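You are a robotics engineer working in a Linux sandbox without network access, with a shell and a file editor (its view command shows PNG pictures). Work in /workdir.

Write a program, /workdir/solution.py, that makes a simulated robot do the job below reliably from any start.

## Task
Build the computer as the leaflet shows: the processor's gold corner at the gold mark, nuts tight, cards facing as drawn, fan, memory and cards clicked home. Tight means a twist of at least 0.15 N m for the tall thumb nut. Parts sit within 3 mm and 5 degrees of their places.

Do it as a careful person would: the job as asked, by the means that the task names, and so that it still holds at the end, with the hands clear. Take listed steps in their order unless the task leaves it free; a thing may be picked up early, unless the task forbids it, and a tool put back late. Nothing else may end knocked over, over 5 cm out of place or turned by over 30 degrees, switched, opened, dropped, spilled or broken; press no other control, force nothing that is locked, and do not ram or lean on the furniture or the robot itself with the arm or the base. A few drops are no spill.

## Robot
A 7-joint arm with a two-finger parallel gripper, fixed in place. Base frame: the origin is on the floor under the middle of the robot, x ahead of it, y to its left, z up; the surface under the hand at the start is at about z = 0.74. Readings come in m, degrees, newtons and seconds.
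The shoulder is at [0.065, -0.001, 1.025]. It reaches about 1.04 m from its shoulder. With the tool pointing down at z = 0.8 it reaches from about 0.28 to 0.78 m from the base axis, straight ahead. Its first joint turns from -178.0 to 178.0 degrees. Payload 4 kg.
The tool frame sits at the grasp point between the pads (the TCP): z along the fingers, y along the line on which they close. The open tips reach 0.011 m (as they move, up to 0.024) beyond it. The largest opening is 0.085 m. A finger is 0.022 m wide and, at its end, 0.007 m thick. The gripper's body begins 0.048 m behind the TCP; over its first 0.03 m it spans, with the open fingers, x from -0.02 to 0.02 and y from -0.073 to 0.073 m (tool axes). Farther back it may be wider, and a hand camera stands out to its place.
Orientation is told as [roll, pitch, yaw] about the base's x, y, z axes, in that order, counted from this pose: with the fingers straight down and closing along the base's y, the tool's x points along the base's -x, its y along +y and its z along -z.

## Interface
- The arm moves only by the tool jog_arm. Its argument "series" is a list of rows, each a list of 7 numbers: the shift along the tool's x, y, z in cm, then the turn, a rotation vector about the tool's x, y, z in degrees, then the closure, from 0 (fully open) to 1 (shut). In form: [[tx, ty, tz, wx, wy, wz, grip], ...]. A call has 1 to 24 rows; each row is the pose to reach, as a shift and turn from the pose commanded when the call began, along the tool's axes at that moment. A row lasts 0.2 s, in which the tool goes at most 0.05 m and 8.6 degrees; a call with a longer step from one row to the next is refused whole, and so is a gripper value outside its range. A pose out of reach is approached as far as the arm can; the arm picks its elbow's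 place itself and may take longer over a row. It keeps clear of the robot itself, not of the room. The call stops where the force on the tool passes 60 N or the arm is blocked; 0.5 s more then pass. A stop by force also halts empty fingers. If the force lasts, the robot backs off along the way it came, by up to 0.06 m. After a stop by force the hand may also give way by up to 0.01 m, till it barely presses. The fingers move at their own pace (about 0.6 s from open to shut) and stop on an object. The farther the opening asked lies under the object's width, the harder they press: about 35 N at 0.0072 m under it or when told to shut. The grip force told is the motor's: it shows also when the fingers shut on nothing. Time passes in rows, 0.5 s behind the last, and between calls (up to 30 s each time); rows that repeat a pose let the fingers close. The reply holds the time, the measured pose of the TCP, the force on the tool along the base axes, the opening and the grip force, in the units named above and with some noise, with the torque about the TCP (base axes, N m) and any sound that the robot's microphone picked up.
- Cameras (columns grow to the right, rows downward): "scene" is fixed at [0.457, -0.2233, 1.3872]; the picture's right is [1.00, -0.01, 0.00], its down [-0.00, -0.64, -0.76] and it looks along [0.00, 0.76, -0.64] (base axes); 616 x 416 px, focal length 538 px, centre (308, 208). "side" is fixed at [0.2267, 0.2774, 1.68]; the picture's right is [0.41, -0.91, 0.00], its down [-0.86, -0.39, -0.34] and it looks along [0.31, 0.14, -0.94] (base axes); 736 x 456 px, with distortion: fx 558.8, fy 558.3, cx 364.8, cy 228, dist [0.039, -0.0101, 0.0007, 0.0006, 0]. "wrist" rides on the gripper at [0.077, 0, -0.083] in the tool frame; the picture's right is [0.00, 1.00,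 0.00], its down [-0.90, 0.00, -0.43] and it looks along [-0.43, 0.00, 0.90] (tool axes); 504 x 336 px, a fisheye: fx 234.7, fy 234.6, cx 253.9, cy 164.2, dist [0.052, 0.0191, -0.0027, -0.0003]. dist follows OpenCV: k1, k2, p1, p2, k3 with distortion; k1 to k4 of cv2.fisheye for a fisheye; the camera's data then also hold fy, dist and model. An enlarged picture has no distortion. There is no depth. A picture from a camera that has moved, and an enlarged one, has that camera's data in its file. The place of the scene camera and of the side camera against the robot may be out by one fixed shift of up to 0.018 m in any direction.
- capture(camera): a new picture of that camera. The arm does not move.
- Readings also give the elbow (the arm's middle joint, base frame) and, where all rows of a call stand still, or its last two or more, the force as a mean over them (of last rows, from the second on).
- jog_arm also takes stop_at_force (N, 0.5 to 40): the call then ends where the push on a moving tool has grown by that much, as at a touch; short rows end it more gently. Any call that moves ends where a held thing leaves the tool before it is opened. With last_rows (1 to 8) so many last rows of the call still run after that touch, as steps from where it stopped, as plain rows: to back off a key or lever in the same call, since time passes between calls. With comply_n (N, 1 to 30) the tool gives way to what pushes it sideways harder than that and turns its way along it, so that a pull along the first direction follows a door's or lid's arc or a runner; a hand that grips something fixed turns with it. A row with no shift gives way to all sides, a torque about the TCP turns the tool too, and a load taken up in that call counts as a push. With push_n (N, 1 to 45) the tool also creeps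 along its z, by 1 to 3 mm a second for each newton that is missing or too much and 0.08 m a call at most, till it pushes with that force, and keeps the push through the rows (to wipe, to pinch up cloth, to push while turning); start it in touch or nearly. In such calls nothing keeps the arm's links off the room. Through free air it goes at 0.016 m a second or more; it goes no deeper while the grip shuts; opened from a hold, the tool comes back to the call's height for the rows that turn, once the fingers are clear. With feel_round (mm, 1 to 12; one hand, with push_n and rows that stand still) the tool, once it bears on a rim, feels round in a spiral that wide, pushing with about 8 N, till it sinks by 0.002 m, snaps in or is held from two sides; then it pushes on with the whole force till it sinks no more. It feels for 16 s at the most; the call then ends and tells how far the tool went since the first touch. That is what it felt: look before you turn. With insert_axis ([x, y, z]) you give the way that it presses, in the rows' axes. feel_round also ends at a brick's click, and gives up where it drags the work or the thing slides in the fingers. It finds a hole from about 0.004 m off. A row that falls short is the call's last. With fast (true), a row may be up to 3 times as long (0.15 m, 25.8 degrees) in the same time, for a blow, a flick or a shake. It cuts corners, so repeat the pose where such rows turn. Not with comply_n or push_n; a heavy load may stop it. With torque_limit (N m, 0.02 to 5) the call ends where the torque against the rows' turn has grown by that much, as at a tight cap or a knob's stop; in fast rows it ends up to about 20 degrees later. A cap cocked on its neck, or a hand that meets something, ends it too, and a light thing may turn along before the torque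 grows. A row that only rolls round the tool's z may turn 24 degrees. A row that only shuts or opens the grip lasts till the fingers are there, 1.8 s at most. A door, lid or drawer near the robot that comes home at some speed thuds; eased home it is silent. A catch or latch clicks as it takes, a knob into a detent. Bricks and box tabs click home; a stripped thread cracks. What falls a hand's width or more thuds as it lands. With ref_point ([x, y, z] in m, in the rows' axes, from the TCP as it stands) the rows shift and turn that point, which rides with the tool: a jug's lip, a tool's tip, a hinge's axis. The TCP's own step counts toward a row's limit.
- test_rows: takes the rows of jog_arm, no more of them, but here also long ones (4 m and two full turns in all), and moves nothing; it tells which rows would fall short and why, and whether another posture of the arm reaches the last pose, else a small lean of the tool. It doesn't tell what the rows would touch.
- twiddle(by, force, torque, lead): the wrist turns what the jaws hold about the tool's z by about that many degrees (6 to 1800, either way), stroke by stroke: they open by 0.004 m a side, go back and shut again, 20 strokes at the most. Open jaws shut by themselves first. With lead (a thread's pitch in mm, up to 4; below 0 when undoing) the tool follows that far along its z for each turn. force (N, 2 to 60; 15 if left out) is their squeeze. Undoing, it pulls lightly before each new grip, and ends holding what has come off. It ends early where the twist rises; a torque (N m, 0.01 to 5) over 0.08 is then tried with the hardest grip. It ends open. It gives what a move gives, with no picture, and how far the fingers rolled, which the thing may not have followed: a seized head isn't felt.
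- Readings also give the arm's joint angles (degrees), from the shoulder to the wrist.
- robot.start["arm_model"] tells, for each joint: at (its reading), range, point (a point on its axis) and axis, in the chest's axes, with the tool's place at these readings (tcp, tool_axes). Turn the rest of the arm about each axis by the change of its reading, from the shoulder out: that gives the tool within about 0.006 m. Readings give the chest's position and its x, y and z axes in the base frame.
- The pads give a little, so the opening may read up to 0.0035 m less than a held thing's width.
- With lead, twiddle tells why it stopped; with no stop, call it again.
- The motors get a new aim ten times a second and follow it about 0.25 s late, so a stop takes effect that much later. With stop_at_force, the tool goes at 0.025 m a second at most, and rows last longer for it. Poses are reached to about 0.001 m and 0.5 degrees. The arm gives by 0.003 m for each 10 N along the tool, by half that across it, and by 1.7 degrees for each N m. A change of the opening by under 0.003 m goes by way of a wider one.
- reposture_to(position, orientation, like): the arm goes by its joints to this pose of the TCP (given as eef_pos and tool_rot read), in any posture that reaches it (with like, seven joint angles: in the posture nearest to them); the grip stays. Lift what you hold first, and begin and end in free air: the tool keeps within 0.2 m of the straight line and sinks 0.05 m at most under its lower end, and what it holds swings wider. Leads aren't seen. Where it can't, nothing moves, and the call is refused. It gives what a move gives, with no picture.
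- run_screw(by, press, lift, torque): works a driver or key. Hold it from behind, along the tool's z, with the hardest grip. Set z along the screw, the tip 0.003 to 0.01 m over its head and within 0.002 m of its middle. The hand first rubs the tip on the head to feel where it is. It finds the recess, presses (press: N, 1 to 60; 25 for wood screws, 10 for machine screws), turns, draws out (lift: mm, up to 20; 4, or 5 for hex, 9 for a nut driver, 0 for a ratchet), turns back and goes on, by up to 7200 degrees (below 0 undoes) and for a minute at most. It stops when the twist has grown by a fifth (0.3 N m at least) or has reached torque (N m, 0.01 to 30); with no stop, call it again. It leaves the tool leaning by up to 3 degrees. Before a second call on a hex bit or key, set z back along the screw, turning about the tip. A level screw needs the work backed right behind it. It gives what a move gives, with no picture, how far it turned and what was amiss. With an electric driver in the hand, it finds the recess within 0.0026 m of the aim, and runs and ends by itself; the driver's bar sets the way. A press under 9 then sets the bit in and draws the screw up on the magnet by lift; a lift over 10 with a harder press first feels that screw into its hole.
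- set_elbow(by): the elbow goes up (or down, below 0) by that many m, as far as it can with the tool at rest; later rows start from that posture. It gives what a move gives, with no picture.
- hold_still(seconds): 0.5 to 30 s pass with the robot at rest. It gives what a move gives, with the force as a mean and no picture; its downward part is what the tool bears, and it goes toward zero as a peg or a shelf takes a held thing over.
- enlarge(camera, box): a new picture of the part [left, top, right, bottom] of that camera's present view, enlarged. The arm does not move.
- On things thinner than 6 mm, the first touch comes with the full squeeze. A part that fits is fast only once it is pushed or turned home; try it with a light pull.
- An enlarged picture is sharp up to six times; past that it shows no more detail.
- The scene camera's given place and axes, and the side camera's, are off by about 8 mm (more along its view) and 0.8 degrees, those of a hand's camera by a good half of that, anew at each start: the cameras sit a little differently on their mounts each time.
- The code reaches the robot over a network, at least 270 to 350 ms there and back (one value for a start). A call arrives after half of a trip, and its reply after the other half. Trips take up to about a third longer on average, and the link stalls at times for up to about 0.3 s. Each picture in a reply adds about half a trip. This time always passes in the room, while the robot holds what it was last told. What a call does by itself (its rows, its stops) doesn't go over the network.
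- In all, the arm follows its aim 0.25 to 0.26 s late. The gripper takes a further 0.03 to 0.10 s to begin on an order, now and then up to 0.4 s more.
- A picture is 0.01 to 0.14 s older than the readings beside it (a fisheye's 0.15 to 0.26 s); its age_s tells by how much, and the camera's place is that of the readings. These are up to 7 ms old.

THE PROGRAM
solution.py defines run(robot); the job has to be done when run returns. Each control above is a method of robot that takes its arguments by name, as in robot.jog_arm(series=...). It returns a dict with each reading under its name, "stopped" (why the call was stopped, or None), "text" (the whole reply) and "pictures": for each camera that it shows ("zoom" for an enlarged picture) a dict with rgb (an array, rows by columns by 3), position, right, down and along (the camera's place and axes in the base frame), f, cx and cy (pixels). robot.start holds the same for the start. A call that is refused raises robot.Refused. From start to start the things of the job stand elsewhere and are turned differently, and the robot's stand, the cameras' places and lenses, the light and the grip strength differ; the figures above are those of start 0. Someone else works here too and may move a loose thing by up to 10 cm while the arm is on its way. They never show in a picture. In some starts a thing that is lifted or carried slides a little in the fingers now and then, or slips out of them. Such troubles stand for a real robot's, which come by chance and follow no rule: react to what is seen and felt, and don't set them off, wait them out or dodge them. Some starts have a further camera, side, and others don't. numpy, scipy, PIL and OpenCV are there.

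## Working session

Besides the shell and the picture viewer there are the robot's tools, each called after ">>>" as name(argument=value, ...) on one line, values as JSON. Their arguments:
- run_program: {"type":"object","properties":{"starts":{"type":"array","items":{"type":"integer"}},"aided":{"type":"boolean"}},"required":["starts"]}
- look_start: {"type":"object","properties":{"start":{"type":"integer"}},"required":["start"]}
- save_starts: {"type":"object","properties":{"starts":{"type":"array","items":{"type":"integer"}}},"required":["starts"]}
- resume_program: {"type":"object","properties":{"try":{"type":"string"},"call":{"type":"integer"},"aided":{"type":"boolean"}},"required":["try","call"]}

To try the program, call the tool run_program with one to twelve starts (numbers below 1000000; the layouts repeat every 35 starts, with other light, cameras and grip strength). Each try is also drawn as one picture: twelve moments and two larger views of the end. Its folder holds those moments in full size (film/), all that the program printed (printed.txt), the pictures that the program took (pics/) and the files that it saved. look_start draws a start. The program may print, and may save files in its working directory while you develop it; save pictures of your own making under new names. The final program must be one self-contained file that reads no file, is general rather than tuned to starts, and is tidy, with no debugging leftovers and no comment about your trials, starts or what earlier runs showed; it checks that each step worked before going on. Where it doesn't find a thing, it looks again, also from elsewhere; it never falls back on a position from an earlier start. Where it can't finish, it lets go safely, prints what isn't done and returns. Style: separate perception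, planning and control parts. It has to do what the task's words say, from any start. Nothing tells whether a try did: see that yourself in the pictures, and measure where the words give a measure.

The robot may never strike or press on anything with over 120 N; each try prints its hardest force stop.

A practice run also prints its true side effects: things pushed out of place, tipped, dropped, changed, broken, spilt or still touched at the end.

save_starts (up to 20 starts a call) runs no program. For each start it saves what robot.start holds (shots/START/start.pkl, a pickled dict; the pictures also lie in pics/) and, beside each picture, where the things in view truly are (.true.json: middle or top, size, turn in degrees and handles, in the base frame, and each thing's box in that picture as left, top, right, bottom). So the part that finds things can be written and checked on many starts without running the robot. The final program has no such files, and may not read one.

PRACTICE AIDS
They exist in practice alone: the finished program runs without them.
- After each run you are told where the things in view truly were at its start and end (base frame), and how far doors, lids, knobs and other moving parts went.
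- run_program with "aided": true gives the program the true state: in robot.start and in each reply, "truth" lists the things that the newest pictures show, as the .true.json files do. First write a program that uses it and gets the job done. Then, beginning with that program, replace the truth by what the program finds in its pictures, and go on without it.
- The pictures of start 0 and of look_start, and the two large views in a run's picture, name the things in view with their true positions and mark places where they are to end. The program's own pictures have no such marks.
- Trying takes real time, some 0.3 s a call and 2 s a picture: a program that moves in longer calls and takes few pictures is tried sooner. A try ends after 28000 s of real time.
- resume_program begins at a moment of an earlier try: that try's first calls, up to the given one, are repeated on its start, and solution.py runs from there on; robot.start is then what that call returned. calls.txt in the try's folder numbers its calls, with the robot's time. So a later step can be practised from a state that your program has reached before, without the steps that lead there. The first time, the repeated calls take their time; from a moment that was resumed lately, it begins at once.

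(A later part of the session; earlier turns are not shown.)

View /workdir/v/a.png

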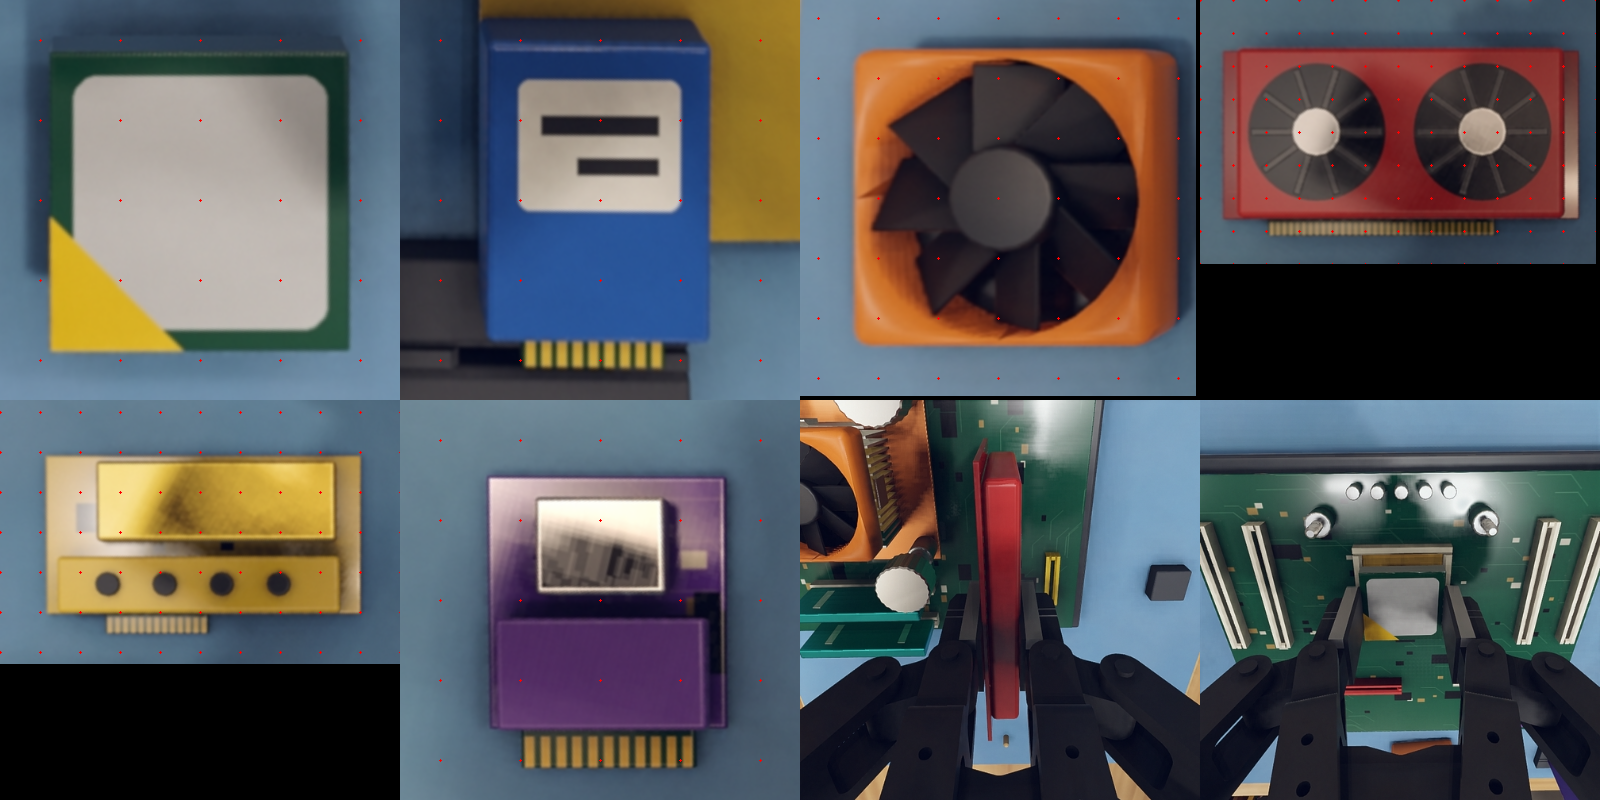

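```bash
cd /workdir; ls; ls src dev exp; wc -l src/*; cat build.py; cat src/a_geometry.py src/b_kit.py
```

```text
__pycache__
build.py
dev
exp
mont.py
pics
runs
shots
solution.py
src
start0
v
dev:
__pycache__
arm.py
ba.py
cal0.npy
data.py
dims.py
drops.py
ex.py
fits.pkl
geo.py
he0.npy
hooks.py
lay.py
m0.py
parts.py
sh.py
show.py
sink0.npy
src_019
src_023
t1.py
t10.py
t11.py
t12.py
t13.py
t14.py
t15.py
t16.py
t17.py
t18.py
t19.py
t2.py
t20.py
t21.py
t22.py
t23.py
t3.py
t4.py
t5.py
t6.py
t7.py
t8.py
t9.py

exp:
flat.py
jam.py
scan.py
shallow.py

src:
__pycache__
a_geometry.py
b_kit.py
c_fit.py
d1_board.py
d2_parts.py
e2_grips.py
e_plan.py
f_arm.py
g_job.py
      0 src/__pycache__
    172 src/a_geometry.py
    106 src/b_kit.py
    166 src/c_fit.py
     86 src/d1_board.py
    138 src/d2_parts.py
    148 src/e2_grips.py
    100 src/e_plan.py
     83 src/f_arm.py
    350 src/g_job.py
   1349 total
import glob,sys
dev='dev' in sys.argv; out=''
for f in sorted(glob.glob('/workdir/src/*.py')):
    s=open(f).read(); out+=('\n' if out else '')+s.split('#>>\n')[-1]
if dev: out+=''.join(open(f).read() for f in ['/workdir/dev/hooks.py',*sys.argv[2:]])
else: out=''.join(l for l in out.splitlines(True) if not l.rstrip().endswith('#dev'))
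open('/workdir/solution.py','w').write(out); compile(out,'solution.py','exec'); print(len(out.splitlines()),'lines')
"""Builds the computer that the leaflet shows.

Lengths are in mm and angles in degrees. Poses are 4 x 4 matrices in the
robot's base frame. The file has five parts: geometry, the kit's shapes,
perception, planning and control; the job itself is at the end.
"""
from dataclasses import dataclass
from functools import cache, cached_property

import cv2
import numpy as np
from scipy.optimize import least_squares
from scipy.spatial.transform import Rotation


class Setback(Exception):
    """A step did not work as expected; it may be tried again."""


# ---------------------------------------------------------------- geometry

UP = np.array([0., 0., 1.])


def unit(v):
    return v / (np.linalg.norm(v, axis=-1, keepdims=True) + 1e-12)


def wrap(angle, period=360):
    return (angle + period / 2) % period - period / 2


def frame(place=(0, 0, 0), axes=np.eye(3)):
    pose = np.eye(4)
    pose[:3, :3], pose[:3, 3] = axes, place
    return pose


def shift(x=0., y=0., z=0.):
    return frame((x, y, z))


def nudge(step):
    """The pose of a shift and a rotation vector; the inverse of gap."""
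    return frame(step[:3], Rotation.from_rotvec(step[3:6], degrees=True).as_matrix())


def turn(axis, angle):
    return nudge([0, 0, 0, *(angle * np.eye(3)['xyz'.index(axis)])])


def inv(pose):
    return frame(-pose[:3, :3].T @ pose[:3, 3], pose[:3, :3].T)


def apply(pose, points):
    return np.asarray(points, float) @ pose[:3, :3].T + pose[:3, 3]


def gap(a, b):
    """Shift and rotation vector from pose a to pose b, in the axes of a."""
    d = inv(a) @ b
    return np.r_[d[:3, 3], Rotation.from_matrix(d[:3, :3]).as_rotvec(degrees=True)]


def raised(pose, height):
    return shift(z=height) @ pose


def yaw_of(pose):
    return np.degrees(np.arctan2(pose[1, 0], pose[0, 0]))


def tilt_of(pose):
    return np.degrees(np.arccos(np.clip(pose[2, 2], -1, 1)))


def apart(a, b):
    """Level distance between two poses."""
    return np.linalg.norm(a[:2, 3] - b[:2, 3])


class Solid:
    """A convex prism along z, with the edges that a camera can make out.

    edges names them: t(op), b(ottom), s(ides). The sides of a smooth solid
    show only as its outline; rounding is the radius of the edges.
    """

    def __init__(self, outline, z0, z1, edges='tbs', smooth=False, rounding=0., hides=True):
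        here = np.array(outline, float)
        count, there = len(here), np.roll(here, -1, 0)
        way = unit(there - here)
        side, up = np.c_[way[:, 1], -way[:, 0], np.zeros(count)], np.tile(UP, (count, 1))
        low, high = np.c_[here, np.full(count, z0)], np.c_[here, np.full(count, z1)]
        kinds = {'t': (high, np.roll(high, -1, 0), up, side, True),
                 'b': (low, np.roll(low, -1, 0), -up, side, True),
                 's': (low, high, side, np.roll(side, 1, 0), not smooth)}
        self.edges = [(*kinds[k][:4], np.full(count, kinds[k][4]), np.full(count, rounding * kinds[k][4]))
                      for k in edges]
        self.normals = np.r_[side, [UP, -UP]]
        self.levels = np.r_[(side * low).sum(1), z1, -z0]
        self.corners, self.hides = np.r_[low, high], hides

    def blocks(self, eye, points, grown=-.05):
        """Which points the solid hides from the eye."""
        room = self.levels + grown - self.normals @ eye
        rate = (points - eye) @ self.normals.T
        reach = room / np.where(rate == 0, 1e-12, rate)
        enter, leave = np.where(rate < 0, reach, 0).max(1), np.where(rate >= 0, reach, 1).min(1)
        return np.maximum(enter, 0) < np.minimum(leave, 1)

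    def lattice(self, step):
        """Points that fill the solid's bounding box."""
        axes = [np.linspace(low, high, int((high - low) / step) + 2)
                for low, high in zip(self.corners.min(0), self.corners.max(0))]
        return np.stack(np.meshgrid(*axes), -1).reshape(-1, 3)

    def distance(self, points):
        """A lower bound of the distance to each point; negative inside."""
        return (points @ self.normals.T - self.levels).max(-1)


def box(x0, x1, y0, y1, z0, z1, **options):
    x0, x1, y0, y1 = *sorted((x0, x1)), *sorted((y0, y1))
    return Solid([(x0, y0), (x1, y0), (x1, y1), (x0, y1)], z0, z1, **options)


def slab(x, y, length, width, z0, z1, **options):
    return box(x - length / 2, x + length / 2, y - width / 2, y + width / 2, z0, z1, **options)


def cylinder(x, y, radius, z0, z1, facets=32, **options):
    a = np.arange(facets) * 2 * np.pi / facets
    return Solid(np.c_[x + radius * np.cos(a), y + radius * np.sin(a)], z0, z1, smooth=True, **options)


def ring(x, y, radius, z, facets=24):
    return cylinder(x, y, radius, z - .1, z, facets, edges='t', hides=False)


class Shape:
    """Solids together, with their edges cut into sample points."""

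    def __init__(self, solids, step=1.):
        self.solids = solids
        start, end, face1, face2, sharp, rounding = (
            np.concatenate(column) for column in zip(*(e for s in solids for e in s.edges)))
        counts = np.maximum(1, np.linalg.norm(end - start, axis=1) // step).astype(int)
        edge = np.repeat(np.arange(len(counts)), counts)
        share = np.concatenate([(np.arange(n) + .5) / n for n in counts])
        self.points = start[edge] + (end - start)[edge] * share[:, None]
        self.ways = unit(end - start)[edge]
        self.face1, self.face2 = face1[edge], face2[edge]
        self.sharp, self.rounding = sharp[edge], rounding[edge]
        self.corners = np.concatenate([s.corners for s in solids])
        self.middle = (self.corners.min(0) + self.corners.max(0)) / 2
        self.radius = np.linalg.norm(self.corners - self.middle, axis=1).max()

    def seen_from(self, eye):
        """The edge points that show from there, their directions, and which are outline."""
        sight = eye - self.points
        front1, front2 = (self.face1 * sight).sum(1) > 0, (self.face2 * sight).sum(1) > 0
        shown = (front1 != front2) | (front1 & front2 & self.sharp)
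        for solid in self.solids:
            if solid.hides:
                shown[shown] = ~solid.blocks(eye, self.points[shown])
        outline, ways = (front1 != front2)[shown], self.ways[shown]
        corner, across = (self.face1 + self.face2)[shown], unit(np.cross(ways, sight[shown]))
        across *= np.sign((across * corner).sum(1))[:, None]
        bulge = np.where(outline[:, None], across, unit(corner)) - corner
        return self.points[shown] + self.rounding[shown, None] * bulge, ways, outline
from a_geometry import *
#>>

# --------------------------------------------------------- the kit's shapes
# The board's frame lies under its middle, x along the card slots and y towards the socket.
# A part's frame lies in the middle of its top (the heat sink's: of its plate), a card's front is -y.

CORNERS = ((-1, -1), (1, -1), (1, 1), (-1, 1))
TABLE_TOP, BOARD_TOP, SLOT_TOP, STUD_TOP = -11., 18.2, 24.5, 37.
SOCKET = shift(0, 32)
STUDS = [SOCKET @ shift(36 * i, 36 * j) for i, j in CORNERS]
SLOTS = {  # colour: (x, y, length in x, length in y) of each slot, and its paint
    'white': ([(x, 32, 7.85, 70.4) for x in (-66, -90, 66, 90)], (190, 185, 165)),
    'red': ([(-40, -38, 76.3, 7.85)], (150, 25, 35)),
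    'yellow': ([(-62, -72, 32.4, 7.85)], (170, 135, 30)),
    'blue': ([(66, -38, 24.3, 7.85)], (30, 70, 140)),
    'purple': ([(66, -72, 28.3, 7.85)], (80, 40, 120))}
SOCKETS = Shape([slab(0, 32, 46.7, 46.7, BOARD_TOP, 22.9, edges='t'),
                 *(slab(*slot, BOARD_TOP, SLOT_TOP, edges='t') for slots, _ in SLOTS.values() for slot in slots)], step=2.)
BOARD = Shape([*SOCKETS.solids, slab(0, 0, 199.6, 175.6, 16.6, BOARD_TOP, edges='t'),
               slab(0, 0, 214.8, 189.8, 0, 10, edges='', rounding=1.5)], step=2.)
MAT = box(-280, 268, -190, 115, TABLE_TOP, 0, edges='t')
FITTINGS = Shape([MAT, *(cylinder(*stud[:2, 3], 3, BOARD_TOP, STUD_TOP, 8, edges='t') for stud in STUDS)])
BEHIND_MAT = shift(0, 150, TABLE_TOP) @ turn('x', -17)  # room is left there for the leaflet, which leans back
LEAFLET = Shape([box(-250, 300, 0, 150, 0, 340, edges='ts')], step=5.)


@dataclass(eq=False)
class Kind:
    """A kind of part."""
    name: str
    shape: Shape
    symmetry: float  # the least turn about z after which its outline is the same
    colour: tuple = None  # least hue, greatest hue, least saturation and least share of the outline
    body: Shape = None  # a card without its contacts
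    holder: Shape = None  # the holder that a card comes in, in the card's frame
    tongue: float = 0.  # x of the middle of a card's contacts

    @property
    def height(self):
        return -(self.body or self.shape).corners[:, 2].min()

    @cached_property
    def in_holder(self):
        return self.holder and Shape(self.body.solids + self.holder.solids)


def card(name, colour, size, contacts, holder, fronts=(), tongue=0., rounding=0.):
    length, thickness, height = size
    solids = [slab(0, 0, length, thickness, -height, 0, rounding=rounding),
              *(box(x0, x1, y, -thickness / 2, z0, z1, rounding=r) for x0, x1, y, z0, z1, r in fronts)]
    return Kind(name, Shape([*solids, slab(tongue, 0, contacts, 1.6, -height - 5, -height, edges='bs')]),
                360 if fronts else 180, colour, Shape(solids),
                Shape([slab(tongue, 0, *holder, -height - 6.5, -height, rounding=.6)]), tongue)


PROCESSOR = Kind('processor', Shape([slab(0, 0, 37.4, 37.4, -6.1, 0, rounding=.5)]), 90, (36, 60, .5, .02))
SINK = Kind('heat sink', Shape([slab(0, 0, 85.5, 85.5, -3, 0), slab(0, 0, 49.6, 50, 0, 24, edges='t'),
                                *(ring(36 * i, 36 * j, 3.4, 0, 16) for i, j in CORNERS)], step=1.5), 90)
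NUT = Kind('thumb nut', Shape([cylinder(0, 0, 11.1, -11.8, 0), cylinder(0, 0, 4.9, -28, -11.8, edges='s'),
                               cylinder(0, 0, 6.1, -42.7, -28)]), 0)
FAN = Kind('fan', Shape([slab(0, 0, 50.1, 50.1, -15, 0, rounding=2.2), ring(0, 0, 22.9, -.4, 48),
                         ring(0, 0, 8.9, -.4)]), 90, (5, 32, .55, .15))
MEMORY = card('memory module', (155, 196, .42, .2), (67.7, 6, 25.5), 63, (77.2, 14.3), rounding=.9)
BLUE = card('blue flash drive', (213, 232, .45, .4), (28, 8, 38.1), 17, (41, 24.3), rounding=.9)
RED = card('red graphics card', (-45, 8, .4, .3), (109.7, 1.6, 52), 69, (93, 24.3),
           [(-45.9, 49.9, -11.8, -52, -2.2, 1.8)], tongue=-6)
PURPLE = card('purple radio card', (238, 295, .3, .2), (29.8, 1.6, 32), 21, (45, 24.3),
              [(-8, 8, -4.8, -15, -3.1, .5), (-13, 13, -4.8, -32, -17.5, 0)])
YELLOW = card('yellow sound card', (25, 58, .48, .3), (79.8, 1.6, 40), 25, (49, 24.3),
              [(-25.8, 33.2, -4.8, -21.7, -2.4, .3), (-34.5, 34.5, -6.8, -39.2, -26.7, 0)], tongue=-12)


@dataclass(eq=False)
class Part:
    """A part where it was last seen. merit tells how well it matched."""
    kind: Kind
    pose: np.ndarray
    shape: Shape
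    merit: float = 1.
    seated: bool = False

    @property
    def middle(self):
        return apply(self.pose, self.kind.shape.middle)


# The hand, in the tool's frame.
FLIP = frame(axes=np.diag([-1., 1., -1.]))
WIDEST = 85.3


def tip_depth(opening):
    """How far the finger tips reach beyond the tool's point."""
    return np.interp(opening, [0, 8.6, 21, 34, 42, 51, 68, 85], [24.3, 24.6, 24.4, 23.5, 22.6, 20.9, 17.1, 11.1])


def hand_solids(opening, camera=False):
    tip, half = tip_depth(opening), opening / 2
    solids = [box(-38, 38, -45, 45, -260, -75), box(-20, 20, -73, 73, -80, -48)]
    for side in (-1, 1):
        solids += [box(-11, 11, side * half, side * (half + 7.5), tip - 38, tip),
                   box(-9, 9, side * half, side * (half + 13), tip - 38, tip - 6),
                   box(-15, 15, side * half, side * (half + 25), tip - 45, tip - 28),
                   box(-20, 20, side * (half - 8), side * (half / 2 + 46), -60, tip - 45)]
    return solids + [box(30, 97, -22, 22, -125, -70)] * camerawc: src/__pycache__: Is a directory
```

```bash
cd /workdir; cat src/c_fit.py src/d1_board.py
```

```text
from a_geometry import *
#>>

# -------------------------------------------------------------- perception

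def opponent(rgb):
    """Log brightness and two colour differences, in which light and colour cast are mere offsets."""
    log = np.log(rgb.astype('f4') + 20)
    return np.stack([log.mean(-1), 1.5 * (log[..., 0] - log[..., 1]), 1.5 * (log[..., 1] - log[..., 2])], -1)


class View:
    """A picture with its camera. told is the camera's pose as reported, pose the corrected one."""

    def __init__(self, picture):
        self.rgb, self.model = picture['rgb'], picture.get('model')
        self.size = np.array(self.rgb.shape[1::-1])
        self.focal = np.array([picture['f'], picture.get('fy', picture['f'])])
        self.centre = np.array([picture['cx'], picture['cy']]) - .5
        self.lens = np.array(picture.get('dist', ()))
        left, _, right = np.linalg.svd(np.array([picture[k] for k in ('right', 'down', 'along')]).T)
        self.told = self.pose = frame(1000 * np.array(picture['position']), left @ right)
        self.smooth = cv2.GaussianBlur(self.rgb.astype('f4'), (0, 0), .7)
        self.tool, self.screens, self.fields = None, [], {}

    def pixels(self, points):
        """Where points given in the camera's frame show."""
        if self.model == 'fisheye':
            angle = np.arctan2(np.linalg.norm(points[..., :2], axis=-1, keepdims=True), points[..., 2:])
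            angle = np.minimum(angle, 1.5)
            flat = unit(points[..., :2]) * angle * np.polyval([*self.lens[::-1], 1], angle ** 2)
        else:
            flat = points[..., :2] / np.maximum(points[..., 2:], 1)
            if self.lens.size:
                flat = flat * np.polyval([*self.lens[1::-1], 1], np.minimum((flat ** 2).sum(-1, keepdims=True), 1))
        return flat * self.focal + self.centre

    def project(self, points):
        return self.pixels(apply(inv(self.pose), points))

    def scale(self, point):
        """Pixels to the mm at this point."""
        return self.focal[0] / np.linalg.norm(self.pose[:3, 3] - point)

    def place(self, pixel, height):
        """The point at this height that shows at the pixel of an enlarged picture."""
        ray = self.pose[:3, :3] @ np.r_[(pixel - self.centre) / self.focal, 1]
        return self.pose[:3, 3] + ray * (height - self.pose[2, 3]) / ray[2]

    def shows(self, points, margin=2):
        """Which points lie in the picture and are not behind a screen, such as a finger."""
        pixels = self.project(points)
        clear = ((pixels > margin) & (pixels < self.size - 1 - margin)).all(-1)
        for pose, solids in self.screens:
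            back = inv(pose)
            for solid in solids:
                clear[clear] = ~solid.blocks(apply(back, self.pose[:3, 3]), apply(back, points[clear]), .7)
        return clear

    def sample(self, pixels, image=None):
        pixels = pixels.astype('f4')
        return cv2.remap(self.smooth if image is None else image, pixels[..., 0], pixels[..., 1],
                         cv2.INTER_CUBIC if image is None else cv2.INTER_LINEAR, borderMode=cv2.BORDER_REPLICATE)

    def field(self, blur):
        """The picture's edges, spread by the blur, as vectors at twice the angle of their normals."""
        if blur not in self.fields:
            root = 16 * np.sqrt(self.smooth.clip(0) + 10)
            dx, dy = (cv2.Sobel(root, cv2.CV_32F, *order) / 8 for order in ((1, 0), (0, 1)))
            doubled = ((dx + 1j * dy) ** 2).sum(-1)
            slope = 16 * np.sqrt(doubled)
            crest = cv2.Canny(slope.real.astype('i2'), slope.imag.astype('i2'), 30, 30, L2gradient=True) > 0
            doubled *= crest / (abs(doubled) + 25)
            spread = 2.5 * blur * cv2.GaussianBlur(np.dstack([doubled.real, doubled.imag]), (0, 0), blur)
            self.fields[blur] = spread / np.maximum(1, np.linalg.norm(spread, axis=-1, keepdims=True))
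        return self.fields[blur]

    @cached_property
    def hsv(self):
        return cv2.split(cv2.cvtColor(self.smooth / 255, cv2.COLOR_RGB2HSV))

    @cached_property
    def standing_out(self):
        """Which pixels differ from the surface around them."""
        surface = cv2.resize(cv2.medianBlur(self.rgb[::3, ::3].copy(), 31), self.rgb.shape[1::-1])
        return np.linalg.norm(opponent(self.smooth) - opponent(surface), axis=-1) > .25

    def painted(self, least_hue, greatest_hue, least_saturation, *_):
        """Which pixels have this colour."""
        hue, saturation, value = self.hsv
        return ((hue - least_hue) % 360 <= greatest_hue - least_hue) & (saturation > least_saturation) & (value > .12)

    def share(self, mask, corners):
        """How much of the outline around these points the mask fills."""
        inside = np.zeros(mask.shape, 'u1')
        cv2.fillConvexPoly(inside, cv2.convexHull(self.project(corners).round().astype('i4')), 1)
        return (mask & (inside > 0)).sum() / max(inside.sum(), 1)

    def edges(self, shape, pose, margin=2):
        """The shape's edge points in view: own coordinates, pixels, normals, and how much each counts."""
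        eye = apply(inv(pose), self.pose[:3, 3])
        points, ways, outline = shape.seen_from(eye)
        keep = self.shows(apply(pose, points), margin)
        points, ways = points[keep], ways[keep]
        pixels = self.project(apply(pose, points))
        along = self.project(apply(pose, points + .1 * ways)) - pixels
        broadside = np.linalg.norm(np.cross(ways, unit(points - eye)), axis=1)
        return points, pixels, unit(along)[:, ::-1] * [-1, 1], np.where(outline[keep], 1, .6) * broadside


def match_edges(view, shape, pose, reach):
    """Pairs each edge point of the shape with the picture's edge within reach pixels of it."""
    points, pixels, normals, worth = view.edges(shape, pose, reach + 3)
    if not len(points):
        return points, pixels, normals, np.zeros(0)
    offsets, along = np.arange(-reach - 1, reach + 1.01, .5), normals[:, ::-1] * [1, -1]
    line = pixels[:, None] + offsets[:, None] * normals[:, None]
    profile = sum(view.sample(line + k * along[:, None]) for k in (-1.5, 0, 1.5)) / 3
    slope = np.linalg.norm(profile[:, 2:] - profile[:, :-2], axis=2)
    before, peak, after, offsets = slope[:, :-2], slope[:, 1:-1], slope[:, 2:], offsets[2:-2]
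    merit = np.where((peak > before) & (peak >= after) & (peak > 3),
                     np.sqrt(peak) * np.exp(-.5 * (offsets / (.6 * reach)) ** 2), 0)
    best = np.arange(len(points)), merit.argmax(1)
    before, peak, after = before[best], peak[best], after[best]
    offset = offsets[best[1]] + .25 * (before - after) / np.minimum(before - 2 * peak + after, -1e-6)
    weight = (merit[best] > 0) * np.minimum(peak, 20) / 20 * worth
    return points, pixels + (offset * (weight > 0))[:, None] * normals, normals, weight


def adjust(views, shape, pose, freedom, mount_freedom=None, reaches=(12, 8, 6, 4, 3, 2), about=None):
    """Moves the shape, and if asked the camera on its mount, till its edges lie on those in the views.

    The freedoms tell how far each of the six coordinates is expected to be out, in the shape's frame or the
    frame about. Returns the pose, the camera's correction and the share of edge points that lie on an edge.
    """
    freedom = np.r_[freedom, () if mount_freedom is None else mount_freedom]
    stiffness, change = np.diag(1 / (freedom + 1e-4) ** 2), np.zeros(len(freedom))
    cameras, support, about = [view.pose for view in views], 0., pose if about is None else about

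    def place(x):
        if mount_freedom is not None:
            for view, camera in zip(views, cameras):
                view.pose = camera @ nudge(x[6:])
        return about @ nudge(x[:6]) @ inv(about) @ pose

    def misses(x):
        at = place(x)
        return np.concatenate([((view.project(apply(at, points)) - found) * normals).sum(1)
                               for view, (points, found, normals, _) in zip(views, pairs)])

    for reach in reaches:
        at = place(change)
        pairs = [match_edges(view, shape, at, reach) for view in views]
        strength, miss = np.concatenate([p[3] for p in pairs]), misses(change)
        if len(miss) < 20:
            support = 0.
            break
        slopes = np.stack([(misses(change + d) - miss) / .01 for d in .01 * np.eye(len(change))], 1)
        step = np.zeros(len(change))
        for k in range(8):
            weight = strength / (1 + ((miss + slopes @ step) / max(.5, .5 * reach * .7 ** k)) ** 2)
            step = -np.linalg.solve(slopes.T @ (slopes * weight[:, None]) + stiffness,
                                    slopes.T @ (weight * miss) + stiffness @ change)
        change += step
        support = np.mean((strength > 0) & (abs(miss + slopes @ step) < 1.2))
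    return place(change), nudge(np.r_[change[6:], np.zeros(6)]), support
from c_fit import *
from b_kit import *
#>>

def board_pattern():
    """The board from above at 1 mm a pixel, with zero mean."""
    x, y = np.meshgrid(*[np.arange(-150, 151)] * 2)
    paint = np.tile(np.float32((20, 65, 45)), (*x.shape, 1))
    patches = [(slot, colour) for slots, colour in SLOTS.values() for slot in slots]
    patches += [((0, 32, 47, 47), SLOTS['white'][1]), ((0, 32, 38, 38), SLOTS['yellow'][1])]
    for (x0, y0, length, width), colour in patches:
        paint[(abs(x - x0) < length / 2) & (abs(y - y0) < width / 2)] = colour
    pattern, inside = opponent(cv2.GaussianBlur(paint, (0, 0), 2.5)), (abs(x) < 103) & (abs(y) < 88)
    return (pattern - pattern[inside].mean(0)) * inside[..., None]


def spot_board(view, around, span, yaws, grain):
    """Correlates the board's pattern with the picture laid flat. Returns the score and the board's pose."""
    steps = np.arange(-span - 150, span + 150, grain)
    x, y = np.meshgrid(around[0] + steps, around[1] + steps)
    pixels = view.project(np.stack([x, y, np.full(x.shape, around[2] + SLOT_TOP - 2)], -1))
    flat = opponent(view.sample(pixels, cv2.GaussianBlur(view.smooth, (0, 0), 1)))
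    window, size, pattern = (int(190 / grain) | 1,) * 2, int(300 / grain) | 1, board_pattern()
    contrast = window[0] * np.sqrt((cv2.blur(flat ** 2, window) - cv2.blur(flat, window) ** 2).sum(-1).clip(0) + .03)
    inner, best = np.s_[size // 2:-(size // 2), size // 2:-(size // 2)], (-1., None)
    for yaw in yaws:
        warp = cv2.getRotationMatrix2D((150, 150), -float(yaw), 1 / grain) + [0, 0, size // 2 - 150]
        template = cv2.warpAffine(pattern, warp, (size, size))
        score = cv2.matchTemplate(flat, template / np.linalg.norm(template), cv2.TM_CCORR) / contrast[inner]
        at = np.unravel_index(score.argmax(), score.shape)
        if score[at] > best[0]:
            best = score[at], shift(x[inner][at], y[inner][at], around[2]) @ turn('z', yaw)
    return best


def calibrate(views, board):
    """The board's pose and the correction of the camera's reported pose, from views at several angles."""
    corners = np.array([(90 * i, 70 * j, SLOT_TOP) for i, j in CORNERS])
    guesses = [spot_board(view, board[:3, 3], 30, yaw_of(board) + np.arange(-5, 6), 1.5)[1] for view in views]

    def misses(x):
        points = apply(board @ nudge([*x[:3], 0, 0, x[3]]), corners)
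        return np.r_[np.ravel([view.pixels(apply(inv(view.told @ nudge(x[4:])), points)) - pixels
                               for view, pixels in seen]), .02 * x[4:]]

    for _ in range(2):
        seen = []
        for view, guess in zip(views, guesses):
            starts = (adjust([view], SOCKETS, raised(guess, height), (5, 5, 10, 2, 2, 2))[0] for height in (-8, -4, 0, 4, 8))
            pose, _, support = max((adjust([view], BOARD, start, (2, 2, 3, 1, 1, 1), reaches=(4, 3, 2)) for start in starts),
                                   key=lambda fit: fit[2])
            if support > .6:
                seen.append((view, view.project(apply(pose, corners))))
        if len(seen) < 4:
            raise Setback('the board is not clear in enough views')
        x = least_squares(misses, np.zeros(10), loss='soft_l1').x
        for view in views:
            view.pose = view.told @ nudge(x[4:])
        board, more, support = adjust(views, BOARD, board @ nudge([*x[:3], 0, 0, x[3]]),
                                      (2, 2, 2, 0, 0, 1), (2, 2, 2, 1, 1, 1), (4, 3, 2, 2))
        guesses = [board] * len(views)
    note('calibrated', gap(np.eye(4), board), gap(np.eye(4), nudge(x[4:]) @ more), support)  #dev
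    if support < .8:
        raise Setback('the views of the board disagree')
    return board, nudge(x[4:]) @ more


class Eye:
    """The wrist camera."""

    def __init__(self, robot, arm):
        self.robot, self.arm = robot, arm
        self.whole = View(robot.capture(camera='wrist')['pictures']['wrist'])
        self.mount, self.correction = inv(arm.pose) @ self.whole.told, np.eye(4)

    def look(self, target, radius, others=()):
        """An enlarged picture of what lies within the radius of the target; the hand and other parts may screen it."""
        local = apply(inv(self.arm.pose @ self.mount @ self.correction), target)
        half = np.clip(self.whole.focal[0] * np.arctan(radius / np.linalg.norm(local)), 42, 160)
        centre = np.clip(self.whole.pixels(local), half, self.whole.size - half)
        corners = [int(c) for c in (*(centre - half), *(centre + half))]
        view = View(self.robot.enlarge(camera='wrist', box=corners)['pictures']['zoom'])
        view.pose, view.tool = view.told @ self.correction, view.told @ inv(self.mount)
        view.screens = [(view.tool, hand_solids(self.arm.opening)),
                        *((part.pose, [s for s in part.shape.solids if s.hides]) for part in others)]
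        return view
```

```bash
cd /workdir; cat src/d2_parts.py src/e_plan.py
```

```text
from d1_board import *
#>>

SURE, POSSIBLE = .55, .35  # merits of a match


def blobs(view, kind, level):
    """Places where a patch of about the part's size and colour shows, each with its strength."""
    mask = (view.standing_out & (view.painted(*kind.colour) if kind.colour else True)).astype('f4')
    size = .3 * kind.shape.radius * view.scale(view.place(view.centre, level))
    peak = cv2.GaussianBlur(mask, (0, 0), size) - cv2.GaussianBlur(mask, (0, 0), 2 * size)
    tops = peak == cv2.dilate(peak, np.ones((int(3 * size) | 1,) * 2))
    height = level + .6 * np.ptp(kind.shape.corners[:, 2])
    return [(peak[row, column], view.place(np.array([column, row]), height))
            for row, column in np.argwhere(tops & (peak > .2 * (kind.colour[3] if kind.colour else .4)))]


def resting_poses(kind, floors, grain, fallen):
    """The ways in which the part may stand, or have fallen, over the base's origin, each with its shape."""
    shape = kind.shape if fallen else kind.in_holder or kind.shape
    falls = {NUT: (180, 81), SINK: (180,), PROCESSOR: (180,), FAN: (180, 90)}.get(kind, (90, -90))
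    for angle in falls if fallen else (0,):
        tilt, span = turn('x', angle) @ shift(*-kind.shape.middle), 360 if angle % 180 else kind.symmetry
        count = max(1, int(np.radians(span) * shape.radius / (1.3 * grain)))
        for floor in floors:
            lift = floor - apply(tilt, shape.corners)[:, 2].min()
            yield from ((shape, shift(z=lift) @ turn('z', span * k / count) @ tilt) for k in range(count))


def match_score(views, shape, pose, grain, shifts=np.zeros((1, 2))):
    """How well the shape's edges lie along those in the views, from -1 to 1, at each level shift."""
    total, count = 0, 0
    for view in views:
        points, ways, outline = shape.seen_from(apply(inv(pose), view.pose[:3, 3]))
        some = np.s_[::max(1, len(points) // 100)]
        points, ways = apply(pose, points[some]), ways[some] @ pose[:3, :3].T
        pixels, *others = view.project(np.stack([points, points + [1, 0, 0], points + [0, 1, 0], points + ways]))
        per_x, per_y, along = others - pixels
        weight = np.where(outline[some], 1, .6) * np.linalg.norm(along, axis=1)
        angle = 2 * np.arctan2(along[:, 1], along[:, 0])
        found = cv2.remap(view.field(max(1, round(.55 * grain * view.scale(pose[:3, 3])))),
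                          (pixels[:, None] + shifts @ np.stack([per_x, per_y], 1)).astype('f4'), None, cv2.INTER_LINEAR)
        total -= (weight * np.cos(angle)) @ found[..., 0] + (weight * np.sin(angle)) @ found[..., 1]
        count += weight.sum()
    return total / count


def refine(views, kind, shape, pose, free_tilt=False):
    """The part, fitted to the views from about this pose."""
    tilt = 4 if free_tilt or kind is SINK or tilt_of(pose) > 10 else 0
    reaches, grain = ((10, 6, 4, 3, 2), 2) if views[0].scale(pose[:3, 3]) > 1.8 else ((5, 3, 2), 3)
    pose, _, support = adjust(views, shape, pose, (3, 3, 3, tilt, tilt, 4 if kind.symmetry else 0), reaches=reaches)
    merit = match_score(views, shape, pose, grain)[0] * min(1, support / .6)
    if kind.colour:
        paint = np.mean([view.share(view.painted(*kind.colour), apply(pose, kind.shape.corners)) for view in views])
        merit *= min(1, paint / kind.colour[3])
    return Part(kind, pose, shape, float(merit))


def recognise(views, kind, around, floors, span, grain, fallen=False):
    """The best match for a part of this kind within the span around a place."""
    steps = np.arange(-span, span + .1, grain)
    shifts, matches = np.stack(np.meshgrid(steps, steps), -1).reshape(-1, 2), []
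    for shape, rest in resting_poses(kind, floors, grain, fallen):
        pose = shift(*around[:2]) @ rest
        scores = match_score(views, shape, pose, grain, shifts)
        matches.append((scores.max(), shape, shift(*shifts[scores.argmax()]) @ pose))
    matches.sort(key=lambda match: -match[0])
    return max((refine(views, kind, shape, pose) for score, shape, pose in matches[:3] if score >= matches[0][0] - .04),
               key=lambda part: part.merit)


def floors_at(board, kind, place):
    """The heights on which a part may rest at this place."""
    local = apply(inv(board), place) * [1, 1, 0]
    off_mat, heights = MAT.distance(local + [0, 0, TABLE_TOP / 2] + [[20 * i, 20 * j, 0] for i, j in CORNERS]), []
    if off_mat.min() < 0:
        heights += [0, 10] if kind is PROCESSOR else [0]
    if off_mat.max() > 0:
        heights += [TABLE_TOP + 4 * (kind is SINK)]
    if abs(local[0]) < 115 and abs(local[1]) < 100:
        heights += [BOARD_TOP, SLOT_TOP]
    return board[2, 3] + np.array(heights)


def find_parts(views, kind, board, wanted, known, fallen=False, on_board=False):
    """What looks like a part of this kind in the views, best first, apart from the known parts."""
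    found, tried = [], []
    reach = .7 * kind.shape.radius * np.array([(1, 0, 0), (0, 1, 0), (-1, 0, 0), (0, -1, 0)])
    for _, place in sorted((blob for view in views for blob in blobs(view, kind, board[2, 3])), key=lambda b: -b[0]):
        x, y, _ = apply(inv(board), place)
        sure = [*known, *(part for part in found if part.merit > SURE)]
        showing = [view for view in views if view.shows(place + reach).all()]
        if len(sure) - len(known) == wanted:
            break
        if (not showing or abs(x) > 480 or not -215 < y < 200 or abs(x) < 110 and abs(y) < 97 and not on_board
                or any(np.linalg.norm(place - other) < 10 for other in tried)
                or any(solid.distance(apply(inv(part.pose), place)) < 6 for part in sure for solid in part.shape.solids)):
            continue
        tried.append(place)
        span = 27 if kind is PROCESSOR else 9 + .4 * kind.shape.radius
        part = recognise(showing, kind, place, floors_at(board, kind, place), span, 3, fallen)
        twins = [other for other in found if np.linalg.norm(other.middle - part.middle) < 16]
        if (all(part.merit > other.merit for other in twins) and part.merit > POSSIBLE
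                and all(np.linalg.norm(other.middle - part.middle) > 16 for other in known)):
            found = [other for other in found if other not in twins] + [part]
    return sorted(found, key=lambda part: -part.merit)


def gold_corner(views, pose, near, far):
    """The pose, turned by quarter turns so that the gold patch lies in its corner at -x, -y."""
    patch = [(-near, -near, 0), (-far, -near, 0), (-far, -far, 0), (-near, -far, 0)]
    poses = [pose @ turn('z', angle) for angle in (0, 90, 180, 270)]
    gold = [np.mean([view.share(view.painted(*PROCESSOR.colour), apply(at, patch)) for view in views]) for at in poses]
    if max(gold) < .15 or max(gold) < 2 * sorted(gold)[-2]:
        raise Setback('no gold corner shows')
    return poses[int(np.argmax(gold))]


def along_fins(views, pose):
    """The heat sink's pose, with y along its fins."""
    steps = np.linspace(-15, 15, 90)
    top = apply(pose, np.stack([*np.meshgrid(steps, steps), np.full((90, 90), 24.)], -1))
    stripes = sum(np.array([abs(np.diff(view.sample(view.project(top)), axis=axis)).mean() for axis in (0, 1)])
                  for view in views)
    return pose @ turn('z', 90 * (stripes[0] > stripes[1]))


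def free_spots(views, board):
    """Places on the mat where nothing shows."""
    spots, square = [], np.array([(24 * i, 24 * j, 0) for i, j in CORNERS])
    for x in range(-240, 241, 20):
        for y in range(-150, 81, 20):
            corners = apply(board, square + [x, y, 0])
            shares = [view.share(view.standing_out, corners) for view in views if view.shows(corners).all()]
            if shares and min(shares) < .004 and (abs(x) > 135 or abs(y) > 122):
                spots.append(corners.mean(0))
    return spots
from b_kit import *
#>>

# ---------------------------------------------------------------- planning

def tool_pose(place, yaw, lean=(0., 0.)):
    """The tool pointing down, turned by yaw, then leaned by a level rotation vector."""
    return shift(*place) @ nudge([0, 0, 0, *lean, 0]) @ turn('z', yaw) @ FLIP


def yaw_and_lean(tool):
    back = -tool[:3, 2]
    lean = unit(np.cross(UP, back))[:2] * np.degrees(np.arccos(np.clip(back[2], -1, 1)))
    return yaw_of(nudge([0, 0, 0, *-lean, 0]) @ tool @ FLIP), lean


class Reach:
    """What the arm can reach with its elbow up, from the robot's own account of its joints."""

    def __init__(self, start):
        model = start['arm_model']
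        joints = 1000 * (np.array(model['point']) + start['chest position'])
        self.shoulder = np.r_[joints[0, :2], joints[1, 2]]
        self.upper, self.fore = np.linalg.norm(joints[3] - joints[1]), np.linalg.norm(joints[5] - joints[3])
        self.span = self.upper + self.fore - 14
        self.hand = np.linalg.norm(1000 * (np.array(model['tcp']) - model['point'][5]))

    def wrist(self, tool):
        return apply(tool, [0, 0, -self.hand]) - self.shoulder

    def azimuth(self, tool):
        return float(np.degrees(np.arctan2(*self.wrist(tool)[1::-1])))

    def roll(self, tool):
        """About what the last joint reads at this pose."""
        return float(wrap(180 - self.azimuth(tool) + yaw_and_lean(tool)[0]))

    def allows(self, tool):
        wrist = self.wrist(tool)
        span, out = np.linalg.norm(wrist), np.linalg.norm(wrist[:2])
        if not (290 < span < self.span and out > 200 and abs(self.roll(tool)) < 150):
            return False
        pitch = np.arctan2(wrist[2], out) - np.arccos((span ** 2 + self.fore ** 2 - self.upper ** 2)
                                                      / (2 * span * self.fore))
        forearm = np.r_[wrist[:2] / out * np.cos(pitch), np.sin(pitch)]
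        return bool(forearm @ tool[:3, 2] > np.cos(np.radians(108)))

    def outward(self, place):
        return np.r_[unit(place[:2] - self.shoulder[:2]), 0]

    def leaned(self, tool, pivot=None):
        """The pose, leaned about the pivot as little as brings the wrist within reach."""
        pivot = tool[:3, 3] if pivot is None else pivot
        axis = np.cross(self.outward(pivot), UP)
        for angle in range(50):
            pose = shift(*pivot) @ nudge([0, 0, 0, *(angle * axis)]) @ shift(*-pivot) @ tool
            if np.linalg.norm(self.wrist(pose)) < self.span - 2:
                break
        return pose

    def drawn_in(self, tool):
        """The pose, shifted towards the robot as little as brings the wrist within reach."""
        while np.linalg.norm(self.wrist(tool)) > self.span - 4 and np.linalg.norm(self.wrist(tool)[:2]) > 200:
            tool = shift(*(-2 * self.outward(tool[:3, 3]))) @ tool
        return tool

    def facing(self, place, roll, lean=(0., 0.)):
        """The tool at this place, turned so that the last joint reads about roll."""
        return tool_pose(place, roll - 180 + self.azimuth(tool_pose(place, 0, lean)), lean)

    def tidy(self, tool):
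        """A pose at the same place that is well within the last joint's range."""
        return self.facing(tool[:3, 3], np.clip(self.roll(tool), -130, 130), yaw_and_lean(tool)[1])

    def line(self, start, goal, roll, step):
        """Poses from start to goal that turn the way the last joint allows, and its reading at the goal."""
        (yaw, lean), (goal_yaw, goal_lean) = yaw_and_lean(start), yaw_and_lean(goal)
        swing = wrap(self.azimuth(goal) - self.azimuth(start))
        spin = wrap(goal_yaw - yaw)
        spin += 360 * round((self.roll(goal) - (roll + spin - swing)) / 360)
        way = goal[:3, 3] - start[:3, 3]
        count = int(max(np.linalg.norm(way) / step, np.hypot(spin, 1.3 * np.linalg.norm(goal_lean - lean)) / 7.5)) + 1
        return [tool_pose(start[:3, 3] + share * way, yaw + share * spin, lean + share * (goal_lean - lean))
                for share in np.arange(1, count + 1) / count], roll + spin - swing


def lowest(tool, opening):
    """The height of the hand's lowest point."""
    return min(apply(tool, solid.corners)[:, 2].min() for solid in hand_solids(opening, camera=True))


def viewpoint(reach, mount, target, distance, roll, clear_of, slant=0., aside=0.):
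    """A pose from which the camera sees the target past the open fingers, with the hand above clear_of."""
    sight = apply(frame(axes=mount[:3, :3]), [0, -np.sin(np.radians(12)), np.cos(np.radians(12))])
    while True:
        tool = reach.facing(target, roll) @ turn('y', slant) @ shift(*-(mount[:3, 3] + distance * sight + [0, aside, 0]))
        tool = reach.leaned(tool, target)
        if lowest(tool, WIDEST) >= clear_of:
            return tool
        distance += 10
```

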